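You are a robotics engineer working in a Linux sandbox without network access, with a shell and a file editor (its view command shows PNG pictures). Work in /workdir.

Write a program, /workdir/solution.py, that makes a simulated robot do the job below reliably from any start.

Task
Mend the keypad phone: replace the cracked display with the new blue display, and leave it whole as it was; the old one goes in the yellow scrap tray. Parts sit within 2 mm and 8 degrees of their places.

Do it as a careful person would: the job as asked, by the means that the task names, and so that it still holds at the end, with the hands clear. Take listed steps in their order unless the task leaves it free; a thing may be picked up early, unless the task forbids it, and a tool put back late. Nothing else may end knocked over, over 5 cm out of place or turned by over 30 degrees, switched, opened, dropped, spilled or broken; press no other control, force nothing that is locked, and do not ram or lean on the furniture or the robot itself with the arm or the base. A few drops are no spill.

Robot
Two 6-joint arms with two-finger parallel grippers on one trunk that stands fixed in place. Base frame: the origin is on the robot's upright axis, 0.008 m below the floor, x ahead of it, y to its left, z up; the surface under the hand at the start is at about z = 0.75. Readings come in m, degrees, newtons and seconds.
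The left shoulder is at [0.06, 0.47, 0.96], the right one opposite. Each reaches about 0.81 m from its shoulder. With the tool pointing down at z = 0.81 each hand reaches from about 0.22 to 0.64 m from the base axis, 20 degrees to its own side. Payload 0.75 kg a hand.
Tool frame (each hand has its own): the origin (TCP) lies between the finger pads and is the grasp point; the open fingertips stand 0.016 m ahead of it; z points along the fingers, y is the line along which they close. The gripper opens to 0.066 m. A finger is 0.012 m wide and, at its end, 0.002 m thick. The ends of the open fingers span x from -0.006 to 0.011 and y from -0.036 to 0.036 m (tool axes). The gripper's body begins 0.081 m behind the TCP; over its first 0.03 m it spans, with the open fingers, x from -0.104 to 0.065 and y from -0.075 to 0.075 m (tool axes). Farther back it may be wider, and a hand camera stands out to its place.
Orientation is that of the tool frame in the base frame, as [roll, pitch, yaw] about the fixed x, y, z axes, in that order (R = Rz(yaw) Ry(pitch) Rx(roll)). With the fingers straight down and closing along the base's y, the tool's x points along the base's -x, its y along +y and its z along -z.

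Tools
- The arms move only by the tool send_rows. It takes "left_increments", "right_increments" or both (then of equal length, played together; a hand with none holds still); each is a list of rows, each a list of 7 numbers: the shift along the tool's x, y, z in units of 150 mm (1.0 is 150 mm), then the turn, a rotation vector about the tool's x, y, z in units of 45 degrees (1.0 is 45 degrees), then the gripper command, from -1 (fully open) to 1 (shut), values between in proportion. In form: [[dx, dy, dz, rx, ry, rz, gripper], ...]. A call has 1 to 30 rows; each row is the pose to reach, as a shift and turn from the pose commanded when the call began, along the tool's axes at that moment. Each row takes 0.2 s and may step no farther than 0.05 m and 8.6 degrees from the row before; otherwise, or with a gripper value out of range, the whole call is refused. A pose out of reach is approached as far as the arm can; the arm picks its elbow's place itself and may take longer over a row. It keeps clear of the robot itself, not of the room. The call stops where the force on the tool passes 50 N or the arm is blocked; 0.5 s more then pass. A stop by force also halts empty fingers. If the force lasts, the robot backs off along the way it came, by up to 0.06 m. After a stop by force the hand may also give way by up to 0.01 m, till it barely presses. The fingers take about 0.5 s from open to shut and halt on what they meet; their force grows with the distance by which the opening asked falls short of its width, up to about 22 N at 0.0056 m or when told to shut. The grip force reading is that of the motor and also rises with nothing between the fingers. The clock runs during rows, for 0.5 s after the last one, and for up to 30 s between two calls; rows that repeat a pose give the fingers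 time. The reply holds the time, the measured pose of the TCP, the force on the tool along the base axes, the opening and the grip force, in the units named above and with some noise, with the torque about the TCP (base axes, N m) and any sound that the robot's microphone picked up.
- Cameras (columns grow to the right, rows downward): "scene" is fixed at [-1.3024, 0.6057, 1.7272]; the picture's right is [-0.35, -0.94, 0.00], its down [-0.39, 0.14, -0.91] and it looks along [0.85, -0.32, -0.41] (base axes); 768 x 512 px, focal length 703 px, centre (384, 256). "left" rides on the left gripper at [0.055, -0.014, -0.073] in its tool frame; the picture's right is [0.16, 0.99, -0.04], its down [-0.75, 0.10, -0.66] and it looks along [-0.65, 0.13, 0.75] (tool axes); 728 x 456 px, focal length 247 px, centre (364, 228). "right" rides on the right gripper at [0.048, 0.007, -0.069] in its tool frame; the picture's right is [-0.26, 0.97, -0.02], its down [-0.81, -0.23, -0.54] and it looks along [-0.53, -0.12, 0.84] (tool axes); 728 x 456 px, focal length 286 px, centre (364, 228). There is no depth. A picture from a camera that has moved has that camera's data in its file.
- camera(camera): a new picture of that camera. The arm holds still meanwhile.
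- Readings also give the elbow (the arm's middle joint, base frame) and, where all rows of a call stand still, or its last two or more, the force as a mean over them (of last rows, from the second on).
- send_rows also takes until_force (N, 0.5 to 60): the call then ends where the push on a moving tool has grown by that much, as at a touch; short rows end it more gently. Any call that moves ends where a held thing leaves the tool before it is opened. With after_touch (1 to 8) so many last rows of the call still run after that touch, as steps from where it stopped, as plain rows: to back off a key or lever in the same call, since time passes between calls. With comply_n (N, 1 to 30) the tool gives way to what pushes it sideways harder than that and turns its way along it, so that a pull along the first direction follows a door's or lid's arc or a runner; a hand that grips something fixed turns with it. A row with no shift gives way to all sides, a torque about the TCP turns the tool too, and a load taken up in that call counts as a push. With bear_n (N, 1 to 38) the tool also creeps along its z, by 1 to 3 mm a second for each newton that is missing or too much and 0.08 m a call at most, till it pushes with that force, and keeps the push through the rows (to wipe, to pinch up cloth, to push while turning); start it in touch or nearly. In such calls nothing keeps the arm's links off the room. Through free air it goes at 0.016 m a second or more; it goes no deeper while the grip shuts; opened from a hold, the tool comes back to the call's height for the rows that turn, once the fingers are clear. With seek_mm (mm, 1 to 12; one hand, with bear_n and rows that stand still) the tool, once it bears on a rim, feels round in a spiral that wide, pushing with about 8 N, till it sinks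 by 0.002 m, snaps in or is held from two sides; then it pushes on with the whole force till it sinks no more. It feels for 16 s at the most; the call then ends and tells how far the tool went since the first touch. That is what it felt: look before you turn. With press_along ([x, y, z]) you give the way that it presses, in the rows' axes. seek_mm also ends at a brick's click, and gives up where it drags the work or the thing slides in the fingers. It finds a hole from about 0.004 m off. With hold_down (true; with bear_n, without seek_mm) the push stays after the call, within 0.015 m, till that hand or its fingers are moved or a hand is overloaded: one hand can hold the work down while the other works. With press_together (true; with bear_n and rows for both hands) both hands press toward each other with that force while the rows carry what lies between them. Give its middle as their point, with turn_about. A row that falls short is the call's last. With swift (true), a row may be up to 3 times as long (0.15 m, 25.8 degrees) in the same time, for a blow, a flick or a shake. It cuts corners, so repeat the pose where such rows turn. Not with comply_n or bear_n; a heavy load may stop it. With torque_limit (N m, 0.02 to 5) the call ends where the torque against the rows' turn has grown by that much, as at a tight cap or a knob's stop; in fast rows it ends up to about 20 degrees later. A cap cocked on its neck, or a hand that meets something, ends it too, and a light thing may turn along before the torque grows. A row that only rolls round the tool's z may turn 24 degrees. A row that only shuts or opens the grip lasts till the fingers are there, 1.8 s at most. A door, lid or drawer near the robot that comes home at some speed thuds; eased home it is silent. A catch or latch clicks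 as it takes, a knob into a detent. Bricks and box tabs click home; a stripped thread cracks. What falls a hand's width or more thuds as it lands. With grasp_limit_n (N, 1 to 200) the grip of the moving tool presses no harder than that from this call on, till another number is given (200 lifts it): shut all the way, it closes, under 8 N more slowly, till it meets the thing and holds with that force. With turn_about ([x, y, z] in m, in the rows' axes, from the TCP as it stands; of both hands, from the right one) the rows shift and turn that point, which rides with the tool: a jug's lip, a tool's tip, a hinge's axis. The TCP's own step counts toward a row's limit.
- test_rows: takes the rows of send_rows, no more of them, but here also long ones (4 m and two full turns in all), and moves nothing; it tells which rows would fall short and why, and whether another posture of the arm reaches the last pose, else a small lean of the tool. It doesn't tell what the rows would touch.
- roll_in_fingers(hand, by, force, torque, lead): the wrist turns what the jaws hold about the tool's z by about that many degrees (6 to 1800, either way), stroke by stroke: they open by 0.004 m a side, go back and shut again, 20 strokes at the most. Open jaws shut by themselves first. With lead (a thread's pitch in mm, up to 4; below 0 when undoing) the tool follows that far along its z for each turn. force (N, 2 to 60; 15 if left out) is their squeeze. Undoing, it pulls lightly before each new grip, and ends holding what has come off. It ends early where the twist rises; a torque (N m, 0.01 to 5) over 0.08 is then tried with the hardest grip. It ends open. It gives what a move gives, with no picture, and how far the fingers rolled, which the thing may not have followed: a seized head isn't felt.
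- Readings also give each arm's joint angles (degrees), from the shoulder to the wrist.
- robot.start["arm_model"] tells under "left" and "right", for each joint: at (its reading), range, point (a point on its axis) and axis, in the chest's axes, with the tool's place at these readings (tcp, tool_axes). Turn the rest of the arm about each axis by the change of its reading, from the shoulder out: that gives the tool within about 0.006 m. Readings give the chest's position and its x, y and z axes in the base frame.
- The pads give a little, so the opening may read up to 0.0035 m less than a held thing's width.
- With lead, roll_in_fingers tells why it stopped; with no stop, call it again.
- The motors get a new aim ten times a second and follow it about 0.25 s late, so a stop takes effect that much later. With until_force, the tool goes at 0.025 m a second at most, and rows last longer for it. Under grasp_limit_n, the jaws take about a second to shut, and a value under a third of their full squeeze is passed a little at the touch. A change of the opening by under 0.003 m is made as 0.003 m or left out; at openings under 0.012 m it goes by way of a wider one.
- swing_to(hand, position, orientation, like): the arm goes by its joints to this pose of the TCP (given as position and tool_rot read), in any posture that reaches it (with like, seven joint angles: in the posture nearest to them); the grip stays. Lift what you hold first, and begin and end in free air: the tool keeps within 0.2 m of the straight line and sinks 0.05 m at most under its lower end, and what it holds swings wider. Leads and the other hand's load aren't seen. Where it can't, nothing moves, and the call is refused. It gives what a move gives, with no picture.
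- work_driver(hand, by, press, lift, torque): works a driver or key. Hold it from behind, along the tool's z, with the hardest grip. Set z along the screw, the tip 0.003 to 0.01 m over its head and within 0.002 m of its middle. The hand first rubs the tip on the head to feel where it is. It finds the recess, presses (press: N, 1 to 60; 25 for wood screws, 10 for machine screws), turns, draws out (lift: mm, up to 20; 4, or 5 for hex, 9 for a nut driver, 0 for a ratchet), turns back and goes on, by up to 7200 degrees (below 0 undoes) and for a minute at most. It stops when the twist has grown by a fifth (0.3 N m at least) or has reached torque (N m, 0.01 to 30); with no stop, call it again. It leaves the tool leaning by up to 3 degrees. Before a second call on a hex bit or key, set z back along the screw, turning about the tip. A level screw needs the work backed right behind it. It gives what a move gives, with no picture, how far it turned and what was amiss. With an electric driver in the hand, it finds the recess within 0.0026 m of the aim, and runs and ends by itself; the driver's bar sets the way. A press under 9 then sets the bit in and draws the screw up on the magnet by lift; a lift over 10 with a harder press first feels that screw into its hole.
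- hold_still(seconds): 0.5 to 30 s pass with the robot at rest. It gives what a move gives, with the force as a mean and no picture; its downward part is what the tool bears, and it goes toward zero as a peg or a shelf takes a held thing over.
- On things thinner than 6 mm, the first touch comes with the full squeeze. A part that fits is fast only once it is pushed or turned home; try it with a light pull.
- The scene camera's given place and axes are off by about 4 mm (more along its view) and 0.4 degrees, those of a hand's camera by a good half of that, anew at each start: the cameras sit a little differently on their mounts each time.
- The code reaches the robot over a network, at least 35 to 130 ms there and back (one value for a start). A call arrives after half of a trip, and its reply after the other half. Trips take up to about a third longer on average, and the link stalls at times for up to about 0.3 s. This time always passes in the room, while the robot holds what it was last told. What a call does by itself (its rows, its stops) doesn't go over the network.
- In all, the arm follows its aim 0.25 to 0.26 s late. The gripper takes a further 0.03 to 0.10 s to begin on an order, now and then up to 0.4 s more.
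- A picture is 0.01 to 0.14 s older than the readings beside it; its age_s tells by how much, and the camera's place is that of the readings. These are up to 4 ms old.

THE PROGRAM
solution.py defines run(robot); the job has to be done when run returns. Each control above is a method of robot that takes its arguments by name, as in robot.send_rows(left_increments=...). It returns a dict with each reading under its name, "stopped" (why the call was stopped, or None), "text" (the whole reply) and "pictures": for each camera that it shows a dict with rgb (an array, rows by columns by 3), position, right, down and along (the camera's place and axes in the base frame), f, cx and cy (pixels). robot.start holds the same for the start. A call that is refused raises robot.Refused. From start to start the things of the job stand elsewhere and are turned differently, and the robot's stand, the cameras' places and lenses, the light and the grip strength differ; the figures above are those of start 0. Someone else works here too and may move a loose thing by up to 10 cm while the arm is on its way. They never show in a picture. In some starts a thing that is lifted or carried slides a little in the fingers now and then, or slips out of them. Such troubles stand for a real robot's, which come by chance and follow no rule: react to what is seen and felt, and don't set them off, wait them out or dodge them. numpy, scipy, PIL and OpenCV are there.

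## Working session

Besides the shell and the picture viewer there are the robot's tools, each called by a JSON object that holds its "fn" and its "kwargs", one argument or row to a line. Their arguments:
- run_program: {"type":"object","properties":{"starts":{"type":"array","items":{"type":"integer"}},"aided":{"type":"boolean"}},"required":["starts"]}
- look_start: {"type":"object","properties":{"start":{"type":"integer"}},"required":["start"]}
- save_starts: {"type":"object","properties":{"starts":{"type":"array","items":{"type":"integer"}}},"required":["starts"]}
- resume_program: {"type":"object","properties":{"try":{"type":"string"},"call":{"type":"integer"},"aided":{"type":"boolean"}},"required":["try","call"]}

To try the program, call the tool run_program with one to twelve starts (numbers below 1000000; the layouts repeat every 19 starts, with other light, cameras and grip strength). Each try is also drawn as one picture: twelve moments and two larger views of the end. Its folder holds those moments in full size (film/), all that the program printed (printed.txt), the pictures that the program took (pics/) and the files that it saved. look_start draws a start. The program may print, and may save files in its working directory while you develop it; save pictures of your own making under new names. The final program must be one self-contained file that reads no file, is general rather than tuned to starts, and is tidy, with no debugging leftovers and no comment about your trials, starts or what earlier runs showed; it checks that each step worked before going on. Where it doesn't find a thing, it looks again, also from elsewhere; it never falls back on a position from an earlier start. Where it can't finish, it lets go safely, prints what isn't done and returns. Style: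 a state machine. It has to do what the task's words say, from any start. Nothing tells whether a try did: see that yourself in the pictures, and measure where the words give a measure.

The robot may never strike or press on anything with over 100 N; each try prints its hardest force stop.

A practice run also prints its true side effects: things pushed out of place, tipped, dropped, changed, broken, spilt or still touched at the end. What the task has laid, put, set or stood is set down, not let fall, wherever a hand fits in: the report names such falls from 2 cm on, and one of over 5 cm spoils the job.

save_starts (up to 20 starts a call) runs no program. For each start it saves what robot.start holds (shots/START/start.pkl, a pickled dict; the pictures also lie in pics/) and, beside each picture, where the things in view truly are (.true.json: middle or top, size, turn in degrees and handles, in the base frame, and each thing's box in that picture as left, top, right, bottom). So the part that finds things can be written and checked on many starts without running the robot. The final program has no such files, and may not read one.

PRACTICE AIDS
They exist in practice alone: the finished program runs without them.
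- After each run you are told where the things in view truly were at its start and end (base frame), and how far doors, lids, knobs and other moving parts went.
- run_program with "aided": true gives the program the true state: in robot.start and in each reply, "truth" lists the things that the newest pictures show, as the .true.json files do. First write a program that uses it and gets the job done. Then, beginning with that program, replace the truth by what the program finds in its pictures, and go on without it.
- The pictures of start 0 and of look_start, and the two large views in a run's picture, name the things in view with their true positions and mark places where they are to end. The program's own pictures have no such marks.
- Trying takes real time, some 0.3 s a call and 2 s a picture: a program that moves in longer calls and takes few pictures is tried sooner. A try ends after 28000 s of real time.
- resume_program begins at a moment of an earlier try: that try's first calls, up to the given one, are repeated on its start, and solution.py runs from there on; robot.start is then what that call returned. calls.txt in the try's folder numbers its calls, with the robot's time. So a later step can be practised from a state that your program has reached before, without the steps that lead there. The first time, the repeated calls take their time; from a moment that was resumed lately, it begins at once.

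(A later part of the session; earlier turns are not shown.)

View /workdir/tmp/m0.png

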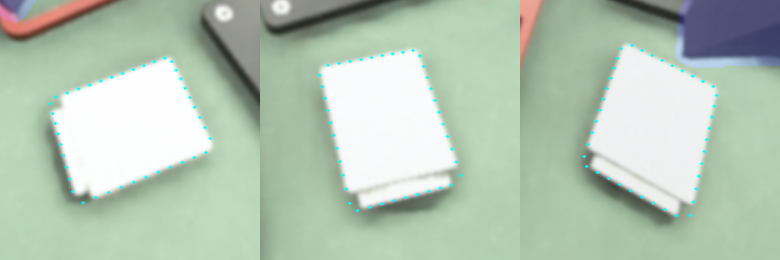

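{"fn": "run_program", "kwargs": {
  "starts": [1034,1035,1036,1037,1038,1039,1040,1041,1042,1043,1044,1045]
}}

```text
start 1034: the program ran to its end; ended at 781 s after 1078 calls; force stops 0; side effects: none; picture: runs/072_start1034/film.png
truly, at the start (base frame, m): new blue display middle [0.455, -0.248, 0.731], turned 53.0 degrees; gold mesh receiver middle [0.461, -0.072, 0.741], turned -93.0 degrees; white keypad middle [0.379, -0.068, 0.74], turned -93.0 degrees; keypad phone body middle [0.41, -0.07, 0.732], turned -93.0 degrees; steel display clamp middle [0.435, -0.071, 0.74], turned -93.0 degrees; red front cover middle [0.41, -0.07, 0.741], turned -93.0 degrees; cracked display middle [0.432, -0.071, 0.738], turned -93.0 degrees; scrap top [0.436, 0.105, 0.72], turned -108.0 degrees; spare part board middle [0.457, -0.246, 0.722], turned -133.0 degrees; yellow scrap tray middle [0.436, 0.105, 0.727], turned -108.0 degrees; leaflet middle [0.735, -0.018, 0.863], turned -94.0 degrees; brass thumb nut middle [0.347, 0.355, 0.731], turned -72.0 degrees
truly, at the end (base frame, m): new blue display middle [0.433, -0.071, 0.738], turned -93.0 degrees; white keypad middle [0.38, -0.068, 0.74], turned -93.0 degrees; keypad phone body middle [0.41, -0.07, 0.732], turned -93.0 degrees; steel display clamp middle [0.435, -0.071, 0.74], turned -93.0 degrees; red front cover middle [0.41, -0.07, 0.741], turned -93.0 degrees; cracked display middle [0.437, 0.105, 0.723], turned -106.0 degrees; scrap top [0.436, 0.105, 0.72], turned -108.0 degrees; brass thumb nut middle [0.347, 0.355, 0.731], turned -72.0 degrees; yellow screen adapter middle [0.42, 0.379, 0.733], turned -72.0 degrees; fixture parts board middle [0.407, 0.416, 0.722],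 turned -72.0 degrees; blue processor board middle [0.496, 0.404, 0.732], turned -72.0 degrees; spare part board middle [0.457, -0.246, 0.722], turned -133.0 degrees; board test fixture middle [0.422, 0.601, 0.743], turned -77.0 degrees; yellow scrap tray middle [0.436, 0.105, 0.727], turned -108.0 degrees

start 1035: the program ran to its end; ended at 995 s after 1257 calls; force stops 0; side effects: none; picture: runs/072_start1035/film.png
truly, at the start (base frame, m): new blue display middle [0.415, -0.138, 0.719], turned 141.0 degrees; white keypad middle [0.399, 0.03, 0.725], turned -86.0 degrees; keypad phone body middle [0.427, 0.032, 0.717], turned -86.0 degrees; steel display clamp middle [0.45, 0.034, 0.724], turned -86.0 degrees; red front cover middle [0.427, 0.032, 0.726], turned -86.0 degrees; cracked display middle [0.448, 0.034, 0.723], turned -86.0 degrees; scrap top [0.456, 0.225, 0.707], turned -66.0 degrees; yellow scrap tray middle [0.456, 0.225, 0.714], turned -66.0 degrees; spare part board middle [0.415, -0.141, 0.71], turned -43.0 degrees; leaflet middle [0.683, 0.137, 0.832], turned -88.0 degrees; blue processor board middle [0.428, 0.417, 0.718], turned -101.0 degrees; yellow screen adapter middle [0.349, 0.433, 0.72], turned -101.0 degrees; brass thumb nut middle [0.275, 0.447, 0.718], turned -101.0 degrees; fixture parts board middle [0.357, 0.469, 0.71], turned -101.0 degrees; green radio board middle [0.441, 0.487, 0.718], turned -101.0 degrees; red power adapter middle [0.363, 0.502, 0.72], turned -101.0 degrees
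truly, at the end (base frame, m): new blue display middle [0.448, 0.034, 0.723], turned -86.0 degrees; white keypad middle [0.399, 0.03, 0.725], turned -86.0 degrees; keypad phone body middle [0.427, 0.032, 0.717], turned -86.0 degrees; steel display clamp middle [0.45, 0.034, 0.724], turned -86.0 degrees; red front cover middle [0.427, 0.032, 0.726], turned -86.0 degrees; cracked display middle [0.457, 0.224, 0.71], turned -68.0 degrees; scrap top [0.456, 0.225, 0.707], turned -66.0 degrees; yellow screen adapter middle [0.349, 0.433, 0.72], turned -101.0 degrees; blue processor board middle [0.428, 0.417, 0.718], turned -101.0 degrees; fixture parts board middle [0.357, 0.469, 0.71], turned -101.0 degrees; red power adapter middle [0.363, 0.502, 0.72], turned -101.0 degrees; yellow scrap tray middle [0.456, 0.225, 0.714], turned -66.0 degrees; spare part board middle [0.415, -0.141, 0.71], turned -43.0 degrees; board test fixture middle [0.391, 0.655, 0.73], turned -73.0 degrees
Setback: the left arm was stopped: stopped in row 6 (left hand): the held thing left the tool; the commanded pose is now the measured one

start 1036: the program ran to its end; ended at 857 s after 1141 calls; force stops 0; side effects: none; picture: runs/072_start1036/film.png
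truly, at the start (base frame, m): new blue display middle [0.411, -0.204, 0.747], turned -132.0 degrees; white keypad middle [0.383, 0.057, 0.754], turned -92.0 degrees; keypad phone body middle [0.415, 0.055, 0.745], turned -92.0 degrees; steel display clamp middle [0.441, 0.054, 0.753], turned -92.0 degrees; red front cover middle [0.415, 0.055, 0.755], turned -92.0 degrees; cracked display middle [0.439, 0.054, 0.751], turned -92.0 degrees; scrap top [0.458, 0.266, 0.735], turned -83.0 degrees; yellow scrap tray middle [0.458, 0.266, 0.743], turned -83.0 degrees; spare part board middle [0.408, -0.201, 0.737], turned -117.0 degrees; brass thumb nut middle [0.361, 0.479, 0.746], turned -71.0 degrees; yellow screen adapter middle [0.438, 0.506, 0.748], turned -71.0 degrees; leaflet middle [0.742, 0.151, 0.866], turned -84.0 degrees
truly, at the end (base frame, m): new blue display middle [0.439, 0.054, 0.751], turned -92.0 degrees; white keypad middle [0.383, 0.057, 0.754], turned -92.0 degrees; keypad phone body middle [0.415, 0.055, 0.745], turned -92.0 degrees; steel display clamp middle [0.441, 0.054, 0.753], turned -92.0 degrees; red front cover middle [0.415, 0.055, 0.755], turned -92.0 degrees; cracked display middle [0.46, 0.265, 0.738], turned -83.0 degrees; scrap top [0.458, 0.266, 0.735], turned -83.0 degrees; brass thumb nut middle [0.361, 0.479, 0.746], turned -71.0 degrees; yellow scrap tray middle [0.458, 0.266, 0.743], turned -83.0 degrees; yellow screen adapter middle [0.438, 0.506, 0.748], turned -71.0 degrees; brass thumb nut middle [0.334, 0.556, 0.746], turned -71.0 degrees; spare part board middle [0.408, -0.201, 0.737], turned -117.0 degrees; fixture parts board middle [0.424, 0.546, 0.737], turned -71.0 degrees; red power adapter middle [0.411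, 0.583, 0.748], turned -71.0 degrees; blue processor board middle [0.518, 0.535, 0.746], turned -71.0 degrees; green radio board middle [0.491, 0.611, 0.746], turned -71.0 degrees

start 1037: the program ran to its end; ended at 910 s after 1178 calls; force stops 0; side effects: none; picture: runs/072_start1037/film.png
truly, at the start (base frame, m): new blue display middle [0.436, -0.273, 0.695], turned -69.0 degrees; white keypad middle [0.477, -0.105, 0.701], turned -89.0 degrees; keypad phone body middle [0.506, -0.104, 0.694], turned -89.0 degrees; red front cover middle [0.506, -0.104, 0.702], turned -89.0 degrees; cracked display middle [0.528, -0.104, 0.699], turned -89.0 degrees; scrap top [0.523, 0.074, 0.684], turned -92.0 degrees; spare part board middle [0.44, -0.274, 0.687], turned -58.0 degrees; yellow scrap tray middle [0.523, 0.074, 0.691], turned -92.0 degrees; brass thumb nut middle [0.378, 0.278, 0.695], turned -104.0 degrees; yellow screen adapter middle [0.446, 0.26, 0.697], turned -104.0 degrees; blue processor board middle [0.518, 0.242, 0.696], turned -104.0 degrees; fixture parts board middle [0.455, 0.296, 0.687], turned -104.0 degrees; brass thumb nut middle [0.396, 0.348, 0.695], turned -104.0 degrees; red power adapter middle [0.464, 0.33, 0.697], turned -104.0 degrees; green radio board middle [0.536, 0.312, 0.696], turned -104.0 degrees
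truly, at the end (base frame, m): new blue display middle [0.528, -0.104, 0.699], turned -89.0 degrees; white keypad middle [0.478, -0.104, 0.701], turned -89.0 degrees; keypad phone body middle [0.506, -0.104, 0.694], turned -89.0 degrees; red front cover middle [0.506, -0.104, 0.702], turned -89.0 degrees; cracked display middle [0.523, 0.072, 0.687], turned -110.0 degrees; scrap top [0.524, 0.074, 0.684], turned -92.0 degrees; spare part board middle [0.44, -0.274, 0.687], turned -58.0 degrees; yellow screen adapter middle [0.446, 0.26, 0.697], turned -104.0 degrees; fixture parts board middle [0.455, 0.296, 0.687], turned -104.0 degrees; blue processor board middle [0.518, 0.242, 0.696], turned -104.0 degrees; board test fixture middle [0.525, 0.489, 0.706], turned -89.0 degrees; black nest plate middle [0.385, 0.634, 0.695], turned -76.0 degrees; amber pin plate middle [0.464, 0.653, 0.696], turned -76.0 degrees; plate board middle [0.464, 0.653, 0.687], turned -76.0 degrees

start 1038: the program ran to its end; ended at 747 s after 1112 calls; force stops 0; side effects: none; picture: runs/072_start1038/film.png
truly, at the start (base frame, m): new blue display middle [0.376, -0.116, 0.68], turned -65.0 degrees; white keypad middle [0.35, 0.059, 0.688], turned -87.0 degrees; keypad phone body middle [0.379, 0.061, 0.68], turned -87.0 degrees; steel display clamp middle [0.402, 0.062, 0.687], turned -87.0 degrees; red front cover middle [0.379, 0.061, 0.689], turned -87.0 degrees; cracked display middle [0.4, 0.062, 0.686], turned -87.0 degrees; scrap top [0.418, 0.218, 0.669], turned -68.0 degrees; yellow scrap tray middle [0.418, 0.218, 0.676], turned -68.0 degrees; leaflet middle [0.628, 0.138, 0.797], turned -82.0 degrees; brass thumb nut middle [0.321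, 0.368, 0.68], turned -60.0 degrees; spare part board middle [0.372, -0.119, 0.671], turned -91.0 degrees; yellow screen adapter middle [0.387, 0.406, 0.682], turned -60.0 degrees; blue processor board middle [0.455, 0.446, 0.679], turned -60.0 degrees; fixture parts board middle [0.367, 0.439, 0.671], turned -60.0 degrees; brass thumb nut middle [0.284, 0.431, 0.68], turned -60.0 degrees; red power adapter middle [0.349, 0.47, 0.682], turned -60.0 degrees
truly, at the end (base frame, m): new blue display middle [0.4, 0.062, 0.686], turned -86.0 degrees; white keypad middle [0.35, 0.059, 0.688], turned -86.0 degrees; keypad phone body middle [0.379, 0.061, 0.68], turned -87.0 degrees; steel display clamp middle [0.402, 0.062, 0.687], turned -86.0 degrees; red front cover middle [0.379, 0.061, 0.689], turned -86.0 degrees; cracked display middle [0.421, 0.212, 0.672], turned -66.0 degrees; scrap top [0.418, 0.218, 0.669], turned -68.0 degrees; brass thumb nut middle [0.321, 0.368, 0.68], turned -60.0 degrees; yellow screen adapter middle [0.387, 0.406, 0.682], turned -60.0 degrees; fixture parts board middle [0.367, 0.439, 0.671], turned -60.0 degrees; yellow scrap tray middle [0.418, 0.218, 0.676], turned -68.0 degrees; green radio board middle [0.418, 0.51, 0.679], turned -60.0 degrees; spare part board middle [0.372, -0.119, 0.671], turned -91.0 degrees; board test fixture middle [0.369, 0.656, 0.692], turned -87.0 degrees; leaflet middle [0.628, 0.138, 0.797], turned -82.0 degrees
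Setback: the left arm was stopped: stopped in row 9 (left hand): the held thing left the tool; the commanded pose is now the measured one

start 1039: the program ran to its end; ended at 773 s after 1041 calls; force stops 0; side effects: none; picture: runs/072_start1039/film.png
truly, at the start (base frame, m): new blue display middle [0.525, 0.066, 0.751], turned -162.0 degrees; white keypad middle [0.466, -0.107, 0.759], turned -95.0 degrees; keypad phone body middle [0.496, -0.11, 0.75], turned -95.0 degrees; red front cover middle [0.496, -0.11, 0.76], turned -95.0 degrees; cracked display middle [0.518, -0.111, 0.756], turned -95.0 degrees; scrap top [0.457, -0.333, 0.738], turned 27.0 degrees; yellow scrap tray middle [0.457, -0.333, 0.746], turned 27.0 degrees; spare part board middle [0.524, 0.071, 0.741], turned 174.0 degrees; leaflet middle [0.731, -0.141, 0.874], turned -83.0 degrees
truly, at the end (base frame, m): new blue display middle [0.518, -0.111, 0.756], turned -95.0 degrees; gold mesh receiver middle [0.547, -0.113, 0.759], turned -95.0 degrees; white keypad middle [0.466, -0.107, 0.759], turned -94.0 degrees; keypad phone body middle [0.496, -0.11, 0.75], turned -95.0 degrees; steel display clamp middle [0.521, -0.112, 0.758], turned -94.0 degrees; red front cover middle [0.496, -0.11, 0.76], turned -94.0 degrees; cracked display middle [0.456, -0.331, 0.741], turned -140.0 degrees; scrap top [0.457, -0.333, 0.738], turned 27.0 degrees; brass thumb nut middle [0.401, 0.374, 0.749], turned -97.0 degrees; yellow screen adapter middle [0.475, 0.365, 0.751], turned -97.0 degrees; yellow scrap tray middle [0.457, -0.333, 0.746], turned 27.0 degrees; fixture parts board middle [0.48, 0.405, 0.741], turned -97.0 degrees; red power adapter middle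 [0.485, 0.442, 0.751], turned -97.0 degrees; blue processor board middle [0.553, 0.355, 0.749], turned -97.0 degrees; green radio board middle [0.563, 0.433, 0.749], turned -97.0 degrees; spare part board middle [0.524, 0.071, 0.741], turned 174.0 degrees

start 1040: the program ran to its end; ended at 634 s after 895 calls; force stops 0; side effects: none; picture: runs/072_start1040/film.png
truly, at the start (base frame, m): new blue display middle [0.339, -0.243, 0.732], turned 96.0 degrees; white keypad middle [0.337, -0.117, 0.739], turned -95.0 degrees; keypad phone body middle [0.369, -0.12, 0.731], turned -95.0 degrees; steel display clamp middle [0.394, -0.122, 0.738], turned -95.0 degrees; red front cover middle [0.369, -0.12, 0.74], turned -95.0 degrees; cracked display middle [0.392, -0.122, 0.737], turned -95.0 degrees; scrap top [0.405, 0.048, 0.72], turned -83.0 degrees; yellow scrap tray middle [0.405, 0.048, 0.727], turned -83.0 degrees; spare part board middle [0.335, -0.243, 0.722], turned -92.0 degrees; leaflet middle [0.597, -0.133, 0.856], turned -100.0 degrees; brass thumb nut middle [0.331, 0.311, 0.731], turned -95.0 degrees; yellow screen adapter middle [0.409, 0.305, 0.733], turned -95.0 degrees; blue processor board middle [0.49, 0.298, 0.732], turned -95.0 degrees; fixture parts board middle [0.412, 0.343, 0.723], turned -95.0 degrees; brass thumb nut middle [0.337, 0.385, 0.731], turned -95.0 degrees; red power adapter middle [0.415, 0.379, 0.733], turned -95.0 degrees
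truly, at the end (base frame, m): new blue display middle [0.392, -0.121, 0.737], turned -95.0 degrees; white keypad middle [0.337, -0.117, 0.739], turned -95.0 degrees; keypad phone body middle [0.369, -0.12, 0.731], turned -95.0 degrees; steel display clamp middle [0.394, -0.122, 0.738], turned -95.0 degrees; red front cover middle [0.369, -0.12, 0.74], turned -95.0 degrees; cracked display middle [0.408, 0.052, 0.723], turned -52.0 degrees; scrap top [0.405, 0.048, 0.72], turned -83.0 degrees; brass thumb nut middle [0.337, 0.385, 0.731], turned -95.0 degrees; brass thumb nut middle [0.331, 0.311, 0.731], turned -95.0 degrees; red power adapter middle [0.415, 0.379, 0.733], turned -95.0 degrees; yellow screen adapter middle [0.409, 0.305, 0.733], turned -95.0 degrees; spare part board middle [0.335, -0.243, 0.722], turned -92.0 degrees; fixture parts board middle [0.412, 0.343, 0.723], turned -95.0 degrees; blue processor board middle [0.49, 0.298, 0.732], turned -95.0 degrees; green radio board middle [0.496, 0.372, 0.732], turned -95.0 degrees; board test fixture middle [0.449, 0.542, 0.743], turned -88.0 degrees

start 1041: the program ran to its end; ended at 794 s after 1170 calls; force stops 0; side effects: none; picture: runs/072_start1041/film.png
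truly, at the start (base frame, m): new blue display middle [0.492, 0.034, 0.768], turned -89.0 degrees; white keypad middle [0.428, -0.128, 0.775], turned -95.0 degrees; keypad phone body middle [0.461, -0.13, 0.767], turned -95.0 degrees; red front cover middle [0.461, -0.13, 0.776], turned -95.0 degrees; cracked display middle [0.485, -0.133, 0.773], turned -95.0 degrees; scrap top [0.489, -0.248, 0.756], turned 179.0 degrees; spare part board middle [0.496, 0.032, 0.759], turned -69.0 degrees; brass thumb nut middle [0.443, 0.284, 0.768], turned -93.0 degrees; yellow scrap tray middle [0.489, -0.248, 0.763], turned 179.0 degrees; brass thumb nut middle [0.447, 0.364, 0.768], turned -93.0 degrees; fixture parts board middle [0.528, 0.321, 0.759], turned -93.0 degrees; blue processor board middle [0.613, 0.276, 0.768], turned -93.0 degrees; red power adapter middle [0.53, 0.36, 0.77], turned -93.0 degrees; green radio board middle [0.617, 0.355, 0.768], turned -93.0 degrees
truly, at the end (base frame, m): new blue display middle [0.485, -0.132, 0.773], turned -95.0 degrees; gold mesh receiver middle [0.516, -0.136, 0.776], turned -94.0 degrees; white keypad middle [0.428, -0.127, 0.775], turned -95.0 degrees; keypad phone body middle [0.461, -0.13, 0.767], turned -95.0 degrees; steel display clamp middle [0.488, -0.133, 0.775], turned -96.0 degrees; red front cover middle [0.461, -0.13, 0.776], turned -95.0 degrees; cracked display middle [0.491, -0.246, 0.759], turned -161.0 degrees; scrap top [0.489, -0.248, 0.756], turned 179.0 degrees; brass thumb nut middle [0.443, 0.284, 0.768], turned -93.0 degrees; yellow scrap tray middle [0.489, -0.248, 0.763], turned 179.0 degrees; yellow screen adapter middle [0.526, 0.28, 0.77], turned -93.0 degrees; fixture parts board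 middle [0.528, 0.321, 0.759], turned -93.0 degrees; board test fixture middle [0.516, 0.519, 0.781], turned -105.0 degrees; green radio board middle [0.617, 0.355, 0.768], turned -93.0 degrees; blue processor board middle [0.613, 0.276, 0.768], turned -93.0 degrees; black nest plate middle [0.449, 0.696, 0.768], turned -95.0 degrees

start 1042: the program ran to its end; ended at 803 s after 1136 calls; force stops 0; side effects: none; picture: runs/072_start1042/film.png
truly, at the start (base frame, m): new blue display middle [0.477, -0.081, 0.674], turned 42.0 degrees; white keypad middle [0.406, 0.079, 0.679], turned -90.0 degrees; keypad phone body middle [0.435, 0.079, 0.673], turned -90.0 degrees; steel display clamp middle [0.46, 0.08, 0.679], turned -90.0 degrees; red front cover middle [0.435, 0.079, 0.68], turned -90.0 degrees; cracked display middle [0.457, 0.079, 0.678], turned -90.0 degrees; scrap top [0.458, 0.22, 0.664], turned -97.0 degrees; yellow screen adapter middle [0.471, 0.413, 0.677], turned -80.0 degrees; brass thumb nut middle [0.394, 0.399, 0.675], turned -80.0 degrees; blue processor board middle [0.551, 0.428, 0.675], turned -80.0 degrees; yellow scrap tray middle [0.458, 0.22, 0.67], turned -97.0 degrees; fixture parts board middle [0.464, 0.45, 0.666], turned -80.0 degrees; red power adapter middle [0.457, 0.485, 0.677], turned -80.0 degrees; brass thumb nut middle [0.381, 0.471, 0.675], turned -80.0 degrees; green radio board middle [0.538, 0.5, 0.675], turned -80.0 degrees; leaflet middle [0.714, 0.193, 0.793], turned -92.0 degrees
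truly, at the end (base frame, m): new blue display middle [0.457, 0.079, 0.678], turned -90.0 degrees; gold mesh receiver middle [0.485, 0.08, 0.68], turned -89.0 degrees; white keypad middle [0.406, 0.079, 0.679], turned -90.0 degrees; keypad phone body middle [0.435, 0.079, 0.673], turned -90.0 degrees; steel display clamp middle [0.46, 0.08, 0.679], turned -90.0 degrees; red front cover middle [0.435, 0.079, 0.68], turned -90.0 degrees; cracked display middle [0.46, 0.221, 0.666], turned -100.0 degrees; scrap top [0.458, 0.22, 0.664], turned -97.0 degrees; brass thumb nut middle [0.394, 0.399, 0.675], turned -80.0 degrees; yellow screen adapter middle [0.471, 0.413, 0.677], turned -80.0 degrees; fixture parts board middle [0.464, 0.45, 0.666], turned -80.0 degrees; yellow scrap tray middle [0.458, 0.22, 0.67], turned -97.0 degrees; blue processor board middle [0.551, 0.428, 0.675], turned -80.0 degrees; board test fixture middle [0.458, 0.636, 0.686], turned -90.0 degrees; spare part board middle [0.482, -0.08, 0.666], turned -122.0 degrees
Setback: the right arm was stopped: stopped in row 1 (right hand): the held thing left the tool; the commanded pose is now the measured one
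Setback: the left arm was stopped: stopped in row 6 (left hand): the held thing left the tool; the commanded pose is now the measured one

start 1043: the program ran to its end; ended at 764 s after 1061 calls; force stops 0; side effects: none; picture: runs/072_start1043/film.png
truly, at the start (base frame, m): new blue display middle [0.358, -0.055, 0.771], turned 97.0 degrees; white keypad middle [0.377, 0.081, 0.779], turned -87.0 degrees; keypad phone body middle [0.409, 0.082, 0.771], turned -87.0 degrees; steel display clamp middle [0.436, 0.084, 0.778], turned -87.0 degrees; red front cover middle [0.409, 0.082, 0.78], turned -87.0 degrees; cracked display middle [0.433, 0.084, 0.777], turned -87.0 degrees; scrap top [0.447, 0.261, 0.759], turned -94.0 degrees; spare part board middle [0.356, -0.05, 0.762], turned -77.0 degrees; yellow scrap tray middle [0.447, 0.261, 0.766], turned -94.0 degrees; brass thumb nut middle [0.35, 0.456, 0.771], turned -52.0 degrees; yellow screen adapter middle [0.417, 0.509, 0.774], turned -52.0 degrees; brass thumb nut middle [0.3, 0.521, 0.771], turned -52.0 degrees; leaflet middle [0.678, 0.069, 0.904], turned -83.0 degrees
truly, at the end (base frame, m): new blue display middle [0.434, 0.083, 0.777], turned -87.0 degrees; white keypad middle [0.377, 0.081, 0.779], turned -87.0 degrees; keypad phone body middle [0.409, 0.082, 0.771], turned -87.0 degrees; steel display clamp middle [0.436, 0.084, 0.778], turned -87.0 degrees; red front cover middle [0.409, 0.082, 0.78], turned -87.0 degrees; cracked display middle [0.449, 0.261, 0.762], turned -94.0 degrees; scrap top [0.447, 0.261, 0.759], turned -94.0 degrees; brass thumb nut middle [0.35, 0.456, 0.771], turned -52.0 degrees; brass thumb nut middle [0.3, 0.521, 0.771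], turned -52.0 degrees; yellow scrap tray middle [0.447, 0.261, 0.766], turned -94.0 degrees; yellow screen adapter middle [0.417, 0.509, 0.774], turned -52.0 degrees; red power adapter middle [0.366, 0.573, 0.774], turned -52.0 degrees; fixture parts board middle [0.391, 0.542, 0.762], turned -52.0 degrees; blue processor board middle [0.487, 0.565, 0.772], turned -52.0 degrees; green radio board middle [0.436, 0.629, 0.772], turned -52.0 degrees; spare part board middle [0.356, -0.05, 0.762], turned -77.0 degrees

start 1044: the program ran to its end; ended at 747 s after 1111 calls; force stops 0; side effects: none; picture: runs/072_start1044/film.png
truly, at the start (base frame, m): new blue display middle [0.379, -0.256, 0.756], turned 103.0 degrees; white keypad middle [0.36, -0.094, 0.764], turned -96.0 degrees; keypad phone body middle [0.391, -0.098, 0.756], turned -96.0 degrees; steel display clamp middle [0.416, -0.1, 0.763], turned -96.0 degrees; red front cover middle [0.391, -0.098, 0.765], turned -96.0 degrees; cracked display middle [0.414, -0.1, 0.762], turned -96.0 degrees; scrap top [0.436, 0.096, 0.745], turned -100.0 degrees; yellow scrap tray middle [0.436, 0.096, 0.752], turned -100.0 degrees; spare part board middle [0.376, -0.256, 0.746], turned -103.0 degrees; leaflet middle [0.668, -0.09, 0.882], turned -88.0 degrees; brass thumb nut middle [0.344, 0.331, 0.755], turned -89.0 degrees; yellow screen adapter middle [0.428, 0.333, 0.757], turned -89.0 degrees; blue processor board middle [0.517, 0.335, 0.757], turned -89.0 degrees
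truly, at the end (base frame, m): new blue display middle [0.414, -0.1, 0.762], turned -96.0 degrees; white keypad middle [0.36, -0.094, 0.764], turned -96.0 degrees; keypad phone body middle [0.391, -0.098, 0.756], turned -96.0 degrees; steel display clamp middle [0.416, -0.1, 0.763], turned -96.0 degrees; red front cover middle [0.391, -0.098, 0.765], turned -96.0 degrees; cracked display middle [0.437, 0.094, 0.747], turned -100.0 degrees; scrap top [0.436, 0.096, 0.745], turned -100.0 degrees; brass thumb nut middle [0.343, 0.402, 0.755], turned -89.0 degrees; red power adapter middle [0.427, 0.404, 0.757], turned -89.0 degrees; spare part board middle [0.376, -0.256, 0.746], turned -103.0 degrees; fixture parts board middle [0.428, 0.369, 0.747], turned -89.0 degrees; blue processor board middle [0.517, 0.335, 0.757], turned -89.0 degrees; green radio board middle [0.515, 0.406, 0.757], turned -89.0 degrees; board test fixture middle [0.451, 0.561, 0.766], turned -99.0 degrees; yellow scrap tray middle [0.436, 0.096, 0.752], turned -100.0 degrees

start 1045: the program ran to its end; ended at 817 s after 1133 calls; force stops 0; side effects: none; picture: runs/072_start1045/film.png
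truly, at the start (base frame, m): new blue display middle [0.4, -0.235, 0.766], turned 83.0 degrees; white keypad middle [0.35, -0.062, 0.775], turned -88.0 degrees; keypad phone body middle [0.381, -0.06, 0.766], turned -88.0 degrees; steel display clamp middle [0.406, -0.059, 0.774], turned -88.0 degrees; red front cover middle [0.381, -0.06, 0.776], turned -88.0 degrees; cracked display middle [0.404, -0.06, 0.772], turned -88.0 degrees; scrap top [0.406, 0.135, 0.754], turned -101.0 degrees; yellow scrap tray middle [0.406, 0.135, 0.762], turned -101.0 degrees; spare part board middle [0.401, -0.233, 0.756], turned -100.0 degrees; leaflet middle [0.615, -0.121, 0.9], turned -98.0 degrees; brass thumb nut middle [0.29, 0.352, 0.765], turned -84.0 degrees; yellow screen adapter middle [0.373, 0.361, 0.768], turned -84.0 degrees; blue processor board middle [0.459, 0.37, 0.766], turned -84.0 degrees; fixture parts board middle [0.368, 0.404, 0.756], turned -84.0 degrees; brass thumb nut middle [0.281, 0.435, 0.765], turned -84.0 degrees; red power adapter middle [0.363, 0.445, 0.768], turned -84.0 degrees
truly, at the end (base frame, m): new blue display middle [0.404, -0.059, 0.772], turned -88.0 degrees; white keypad middle [0.35, -0.062, 0.775], turned -88.0 degrees; keypad phone body middle [0.381, -0.06, 0.766], turned -88.0 degrees; steel display clamp middle [0.406, -0.059, 0.774], turned -88.0 degrees; red front cover middle [0.381, -0.06, 0.776], turned -88.0 degrees; cracked display middle [0.409, 0.132, 0.757], turned -100.0 degrees; scrap top [0.406, 0.135, 0.754], turned -101.0 degrees; brass thumb nut middle [0.29, 0.352, 0.765], turned -84.0 degrees; yellow screen adapter middle [0.373, 0.361, 0.768], turned -84.0 degrees; fixture parts board middle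 [0.368, 0.404, 0.756], turned -84.0 degrees; blue processor board middle [0.459, 0.37, 0.766], turned -84.0 degrees; spare part board middle [0.401, -0.233, 0.756], turned -100.0 degrees; green radio board middle [0.45, 0.454, 0.766], turned -84.0 degrees; board test fixture middle [0.356, 0.596, 0.779], turned -76.0 degrees; yellow scrap tray middle [0.406, 0.135, 0.762], turned -101.0 degrees; leaflet middle [0.615, -0.121, 0.9], turned -98.0 degrees
```

```bash
cd /workdir && cmp solution.py runs/072_start1045/solution.py && cp solution.py final_072.py && rm -rf src_072 && cp -r src src_072; cat dev/endv.py; python dev/endv.py 072
```

```text
# endv.py RUN : per start, the last picture of the open phone and the very last picture
import sys,glob,cv2,numpy as np
ims=[]; back=dict(a.split('=') for a in sys.argv[2:])
for r in sorted(glob.glob(f'/workdir/runs/{sys.argv[1]}_*')):
    fs=sorted([f for f in glob.glob(r+'/pics/*.png') if '/000_' not in f],key=lambda f:int(f.split('/')[-1].split('_')[0])); s=r.split('start')[-1]
    for f in (fs[-int(back.get(s,5))],fs[-1]):
        im=cv2.imread(f)[::-1,::-1][40:400,184:544]; im=cv2.resize(np.uint8(255*(im/255)**0.8),(260,260),interpolation=cv2.INTER_AREA)
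        cv2.putText(im,s,(3,14),0,0.5,(0,255,255),1,cv2.LINE_AA); ims.append(im)
while len(ims)%6: ims.append(ims[0]*0)
cv2.imwrite('/workdir/tmp/m0.png',np.vstack([np.hstack(ims[i:i+6]) for i in range(0,len(ims),6)]))
```

View /workdir/tmp/m0.png

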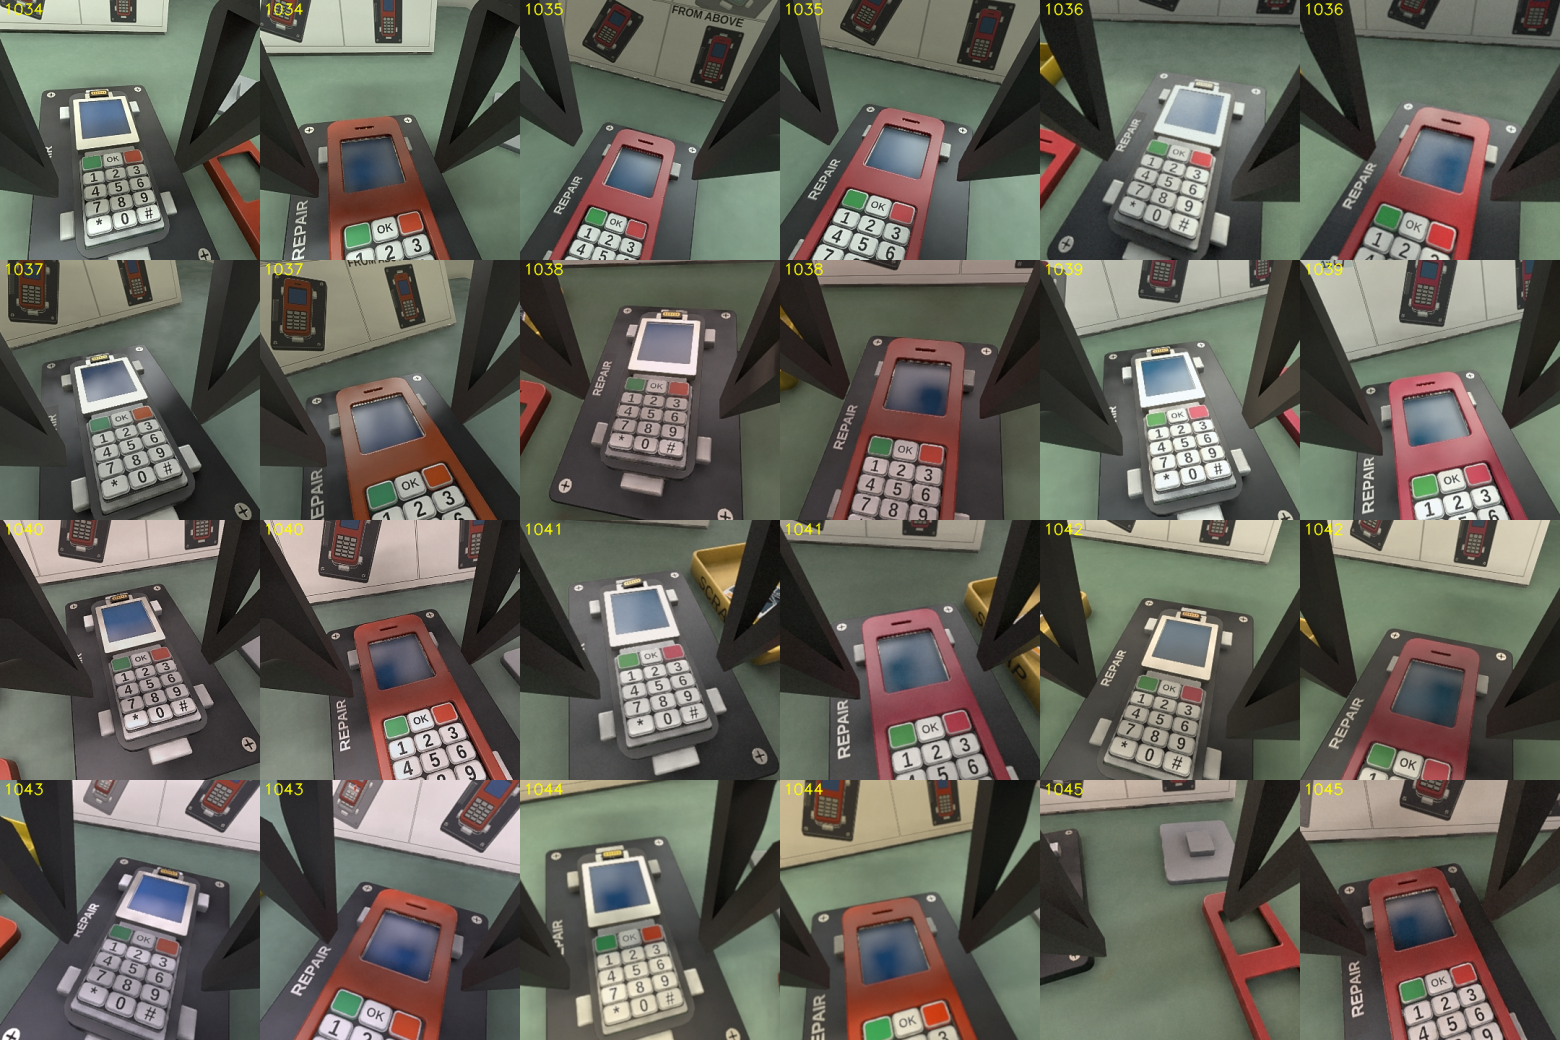

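```bash
cd /workdir && python - <<'EOF'
import glob,cv2,numpy as np
rows=[]
for s,sel in ((1035,range(-14,0)),(1045,range(-7,0))):
    fs=sorted([f for f in glob.glob(f'/workdir/runs/072_start{s}/pics/*.png') if '/000_' not in f],key=lambda f:int(f.split('/')[-1].split('_')[0]))
    for k in sel:
        im=cv2.imread(fs[k])[::-1,::-1][40:400,184:544]; im=cv2.resize(np.uint8(255*(im/255)**0.8),(220,220),interpolation=cv2.INTER_AREA)
        cv2.putText(im,f'{s} {k}',(3,14),0,0.5,(0,255,255),1,cv2.LINE_AA); rows.append(im)
cv2.imwrite('tmp/m0.png',np.vstack([np.hstack(rows[i:i+7]) for i in range(0,21,7)]))
EOF
cmp solution.py final_072.py && echo same; sed -n 1,32p solution.py; awk 'length>120' solution.py; grep -n "DEV\|dbg\|truth\|open(\|pickle" solution.py; grep -n "print(" solution.py
```

```text
same
"""Replace the cracked display of a keypad phone.

Both arms first calibrate their joints and cameras on the closed phone. The nearer arm then lays the front
cover, the keypad and the display clamp on the table, while the other holds the phone down for each pull.
The cracked display goes in the scrap tray, the new one in the phone, and the parts go back in reverse order.
Things are found by fitting their outlines to the pictures of the hand cameras; catches are checked by ear.
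"""

import collections
import contextlib
import copy
import enum
import functools
import itertools
import re

import cv2
import numpy as np
from scipy.spatial.transform import Rotation

MM = 0.001
DEG = np.pi / 180


class Setback(Exception):
    """A step did not work out, but may be tried again."""


class NoWay(Setback):
    """A move was left out, since the arm can't make it."""


1059:        print(f"Setback: {trouble}")
1667:        print("Not done: " + "; ".join(self.steps_left()))
```

View /workdir/tmp/m0.png

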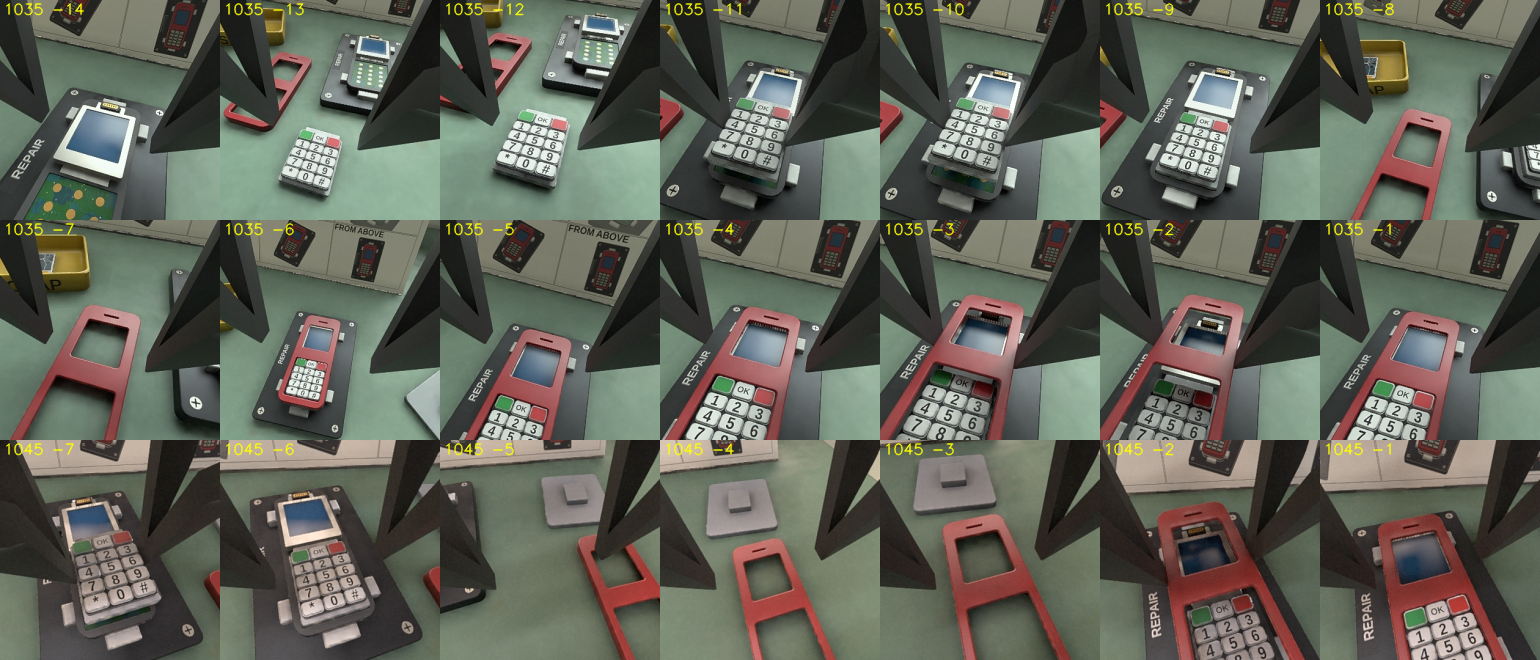

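```bash
cd /workdir; python - <<'EOF'
import glob,cv2,numpy as np
rows=[]
for s in [1022]+list(range(1024,1034)):
    fs=sorted([f for f in glob.glob(f'/workdir/runs/069_start{s}/pics/*.png') if '/000_' not in f],key=lambda f:int(f.split('/')[-1].split('_')[0]))
    for k in (-7,-6,-5):
        im=cv2.imread(fs[k])[::-1,::-1][100:380,224:504]; im=cv2.resize(np.uint8(255*(im/255)**0.8),(175,175),interpolation=cv2.INTER_AREA)
        cv2.putText(im,f'{s}',(3,14),0,0.5,(0,255,255),1,cv2.LINE_AA); rows.append(im)
while len(rows)%9: rows.append(rows[0]*0)
cv2.imwrite('tmp/m0.png',np.vstack([np.hstack(rows[i:i+9]) for i in range(0,len(rows),9)]))
EOF
cmp solution.py runs/072_start1034/solution.py && echo "solution.py is the tried file"
```

```text
solution.py is the tried file
```

View /workdir/tmp/m0.png

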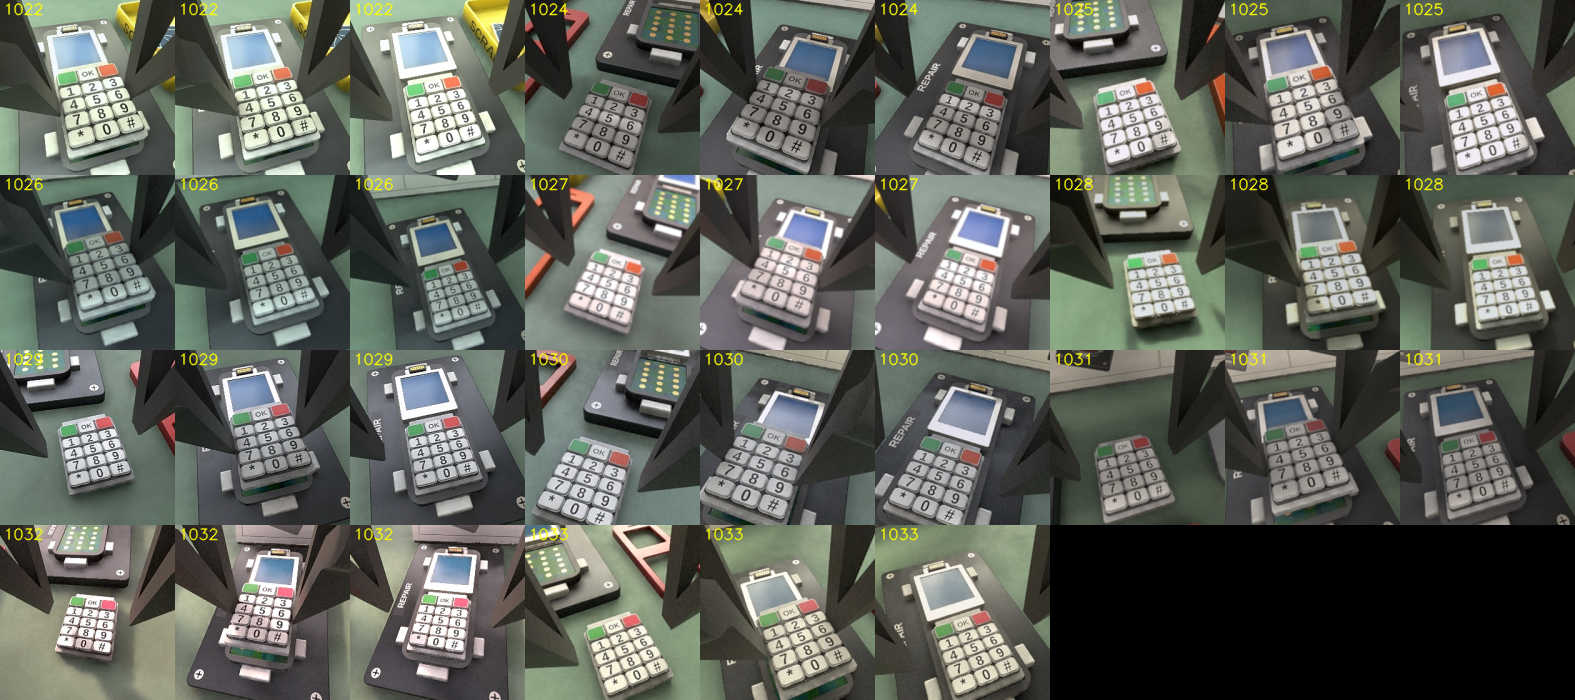

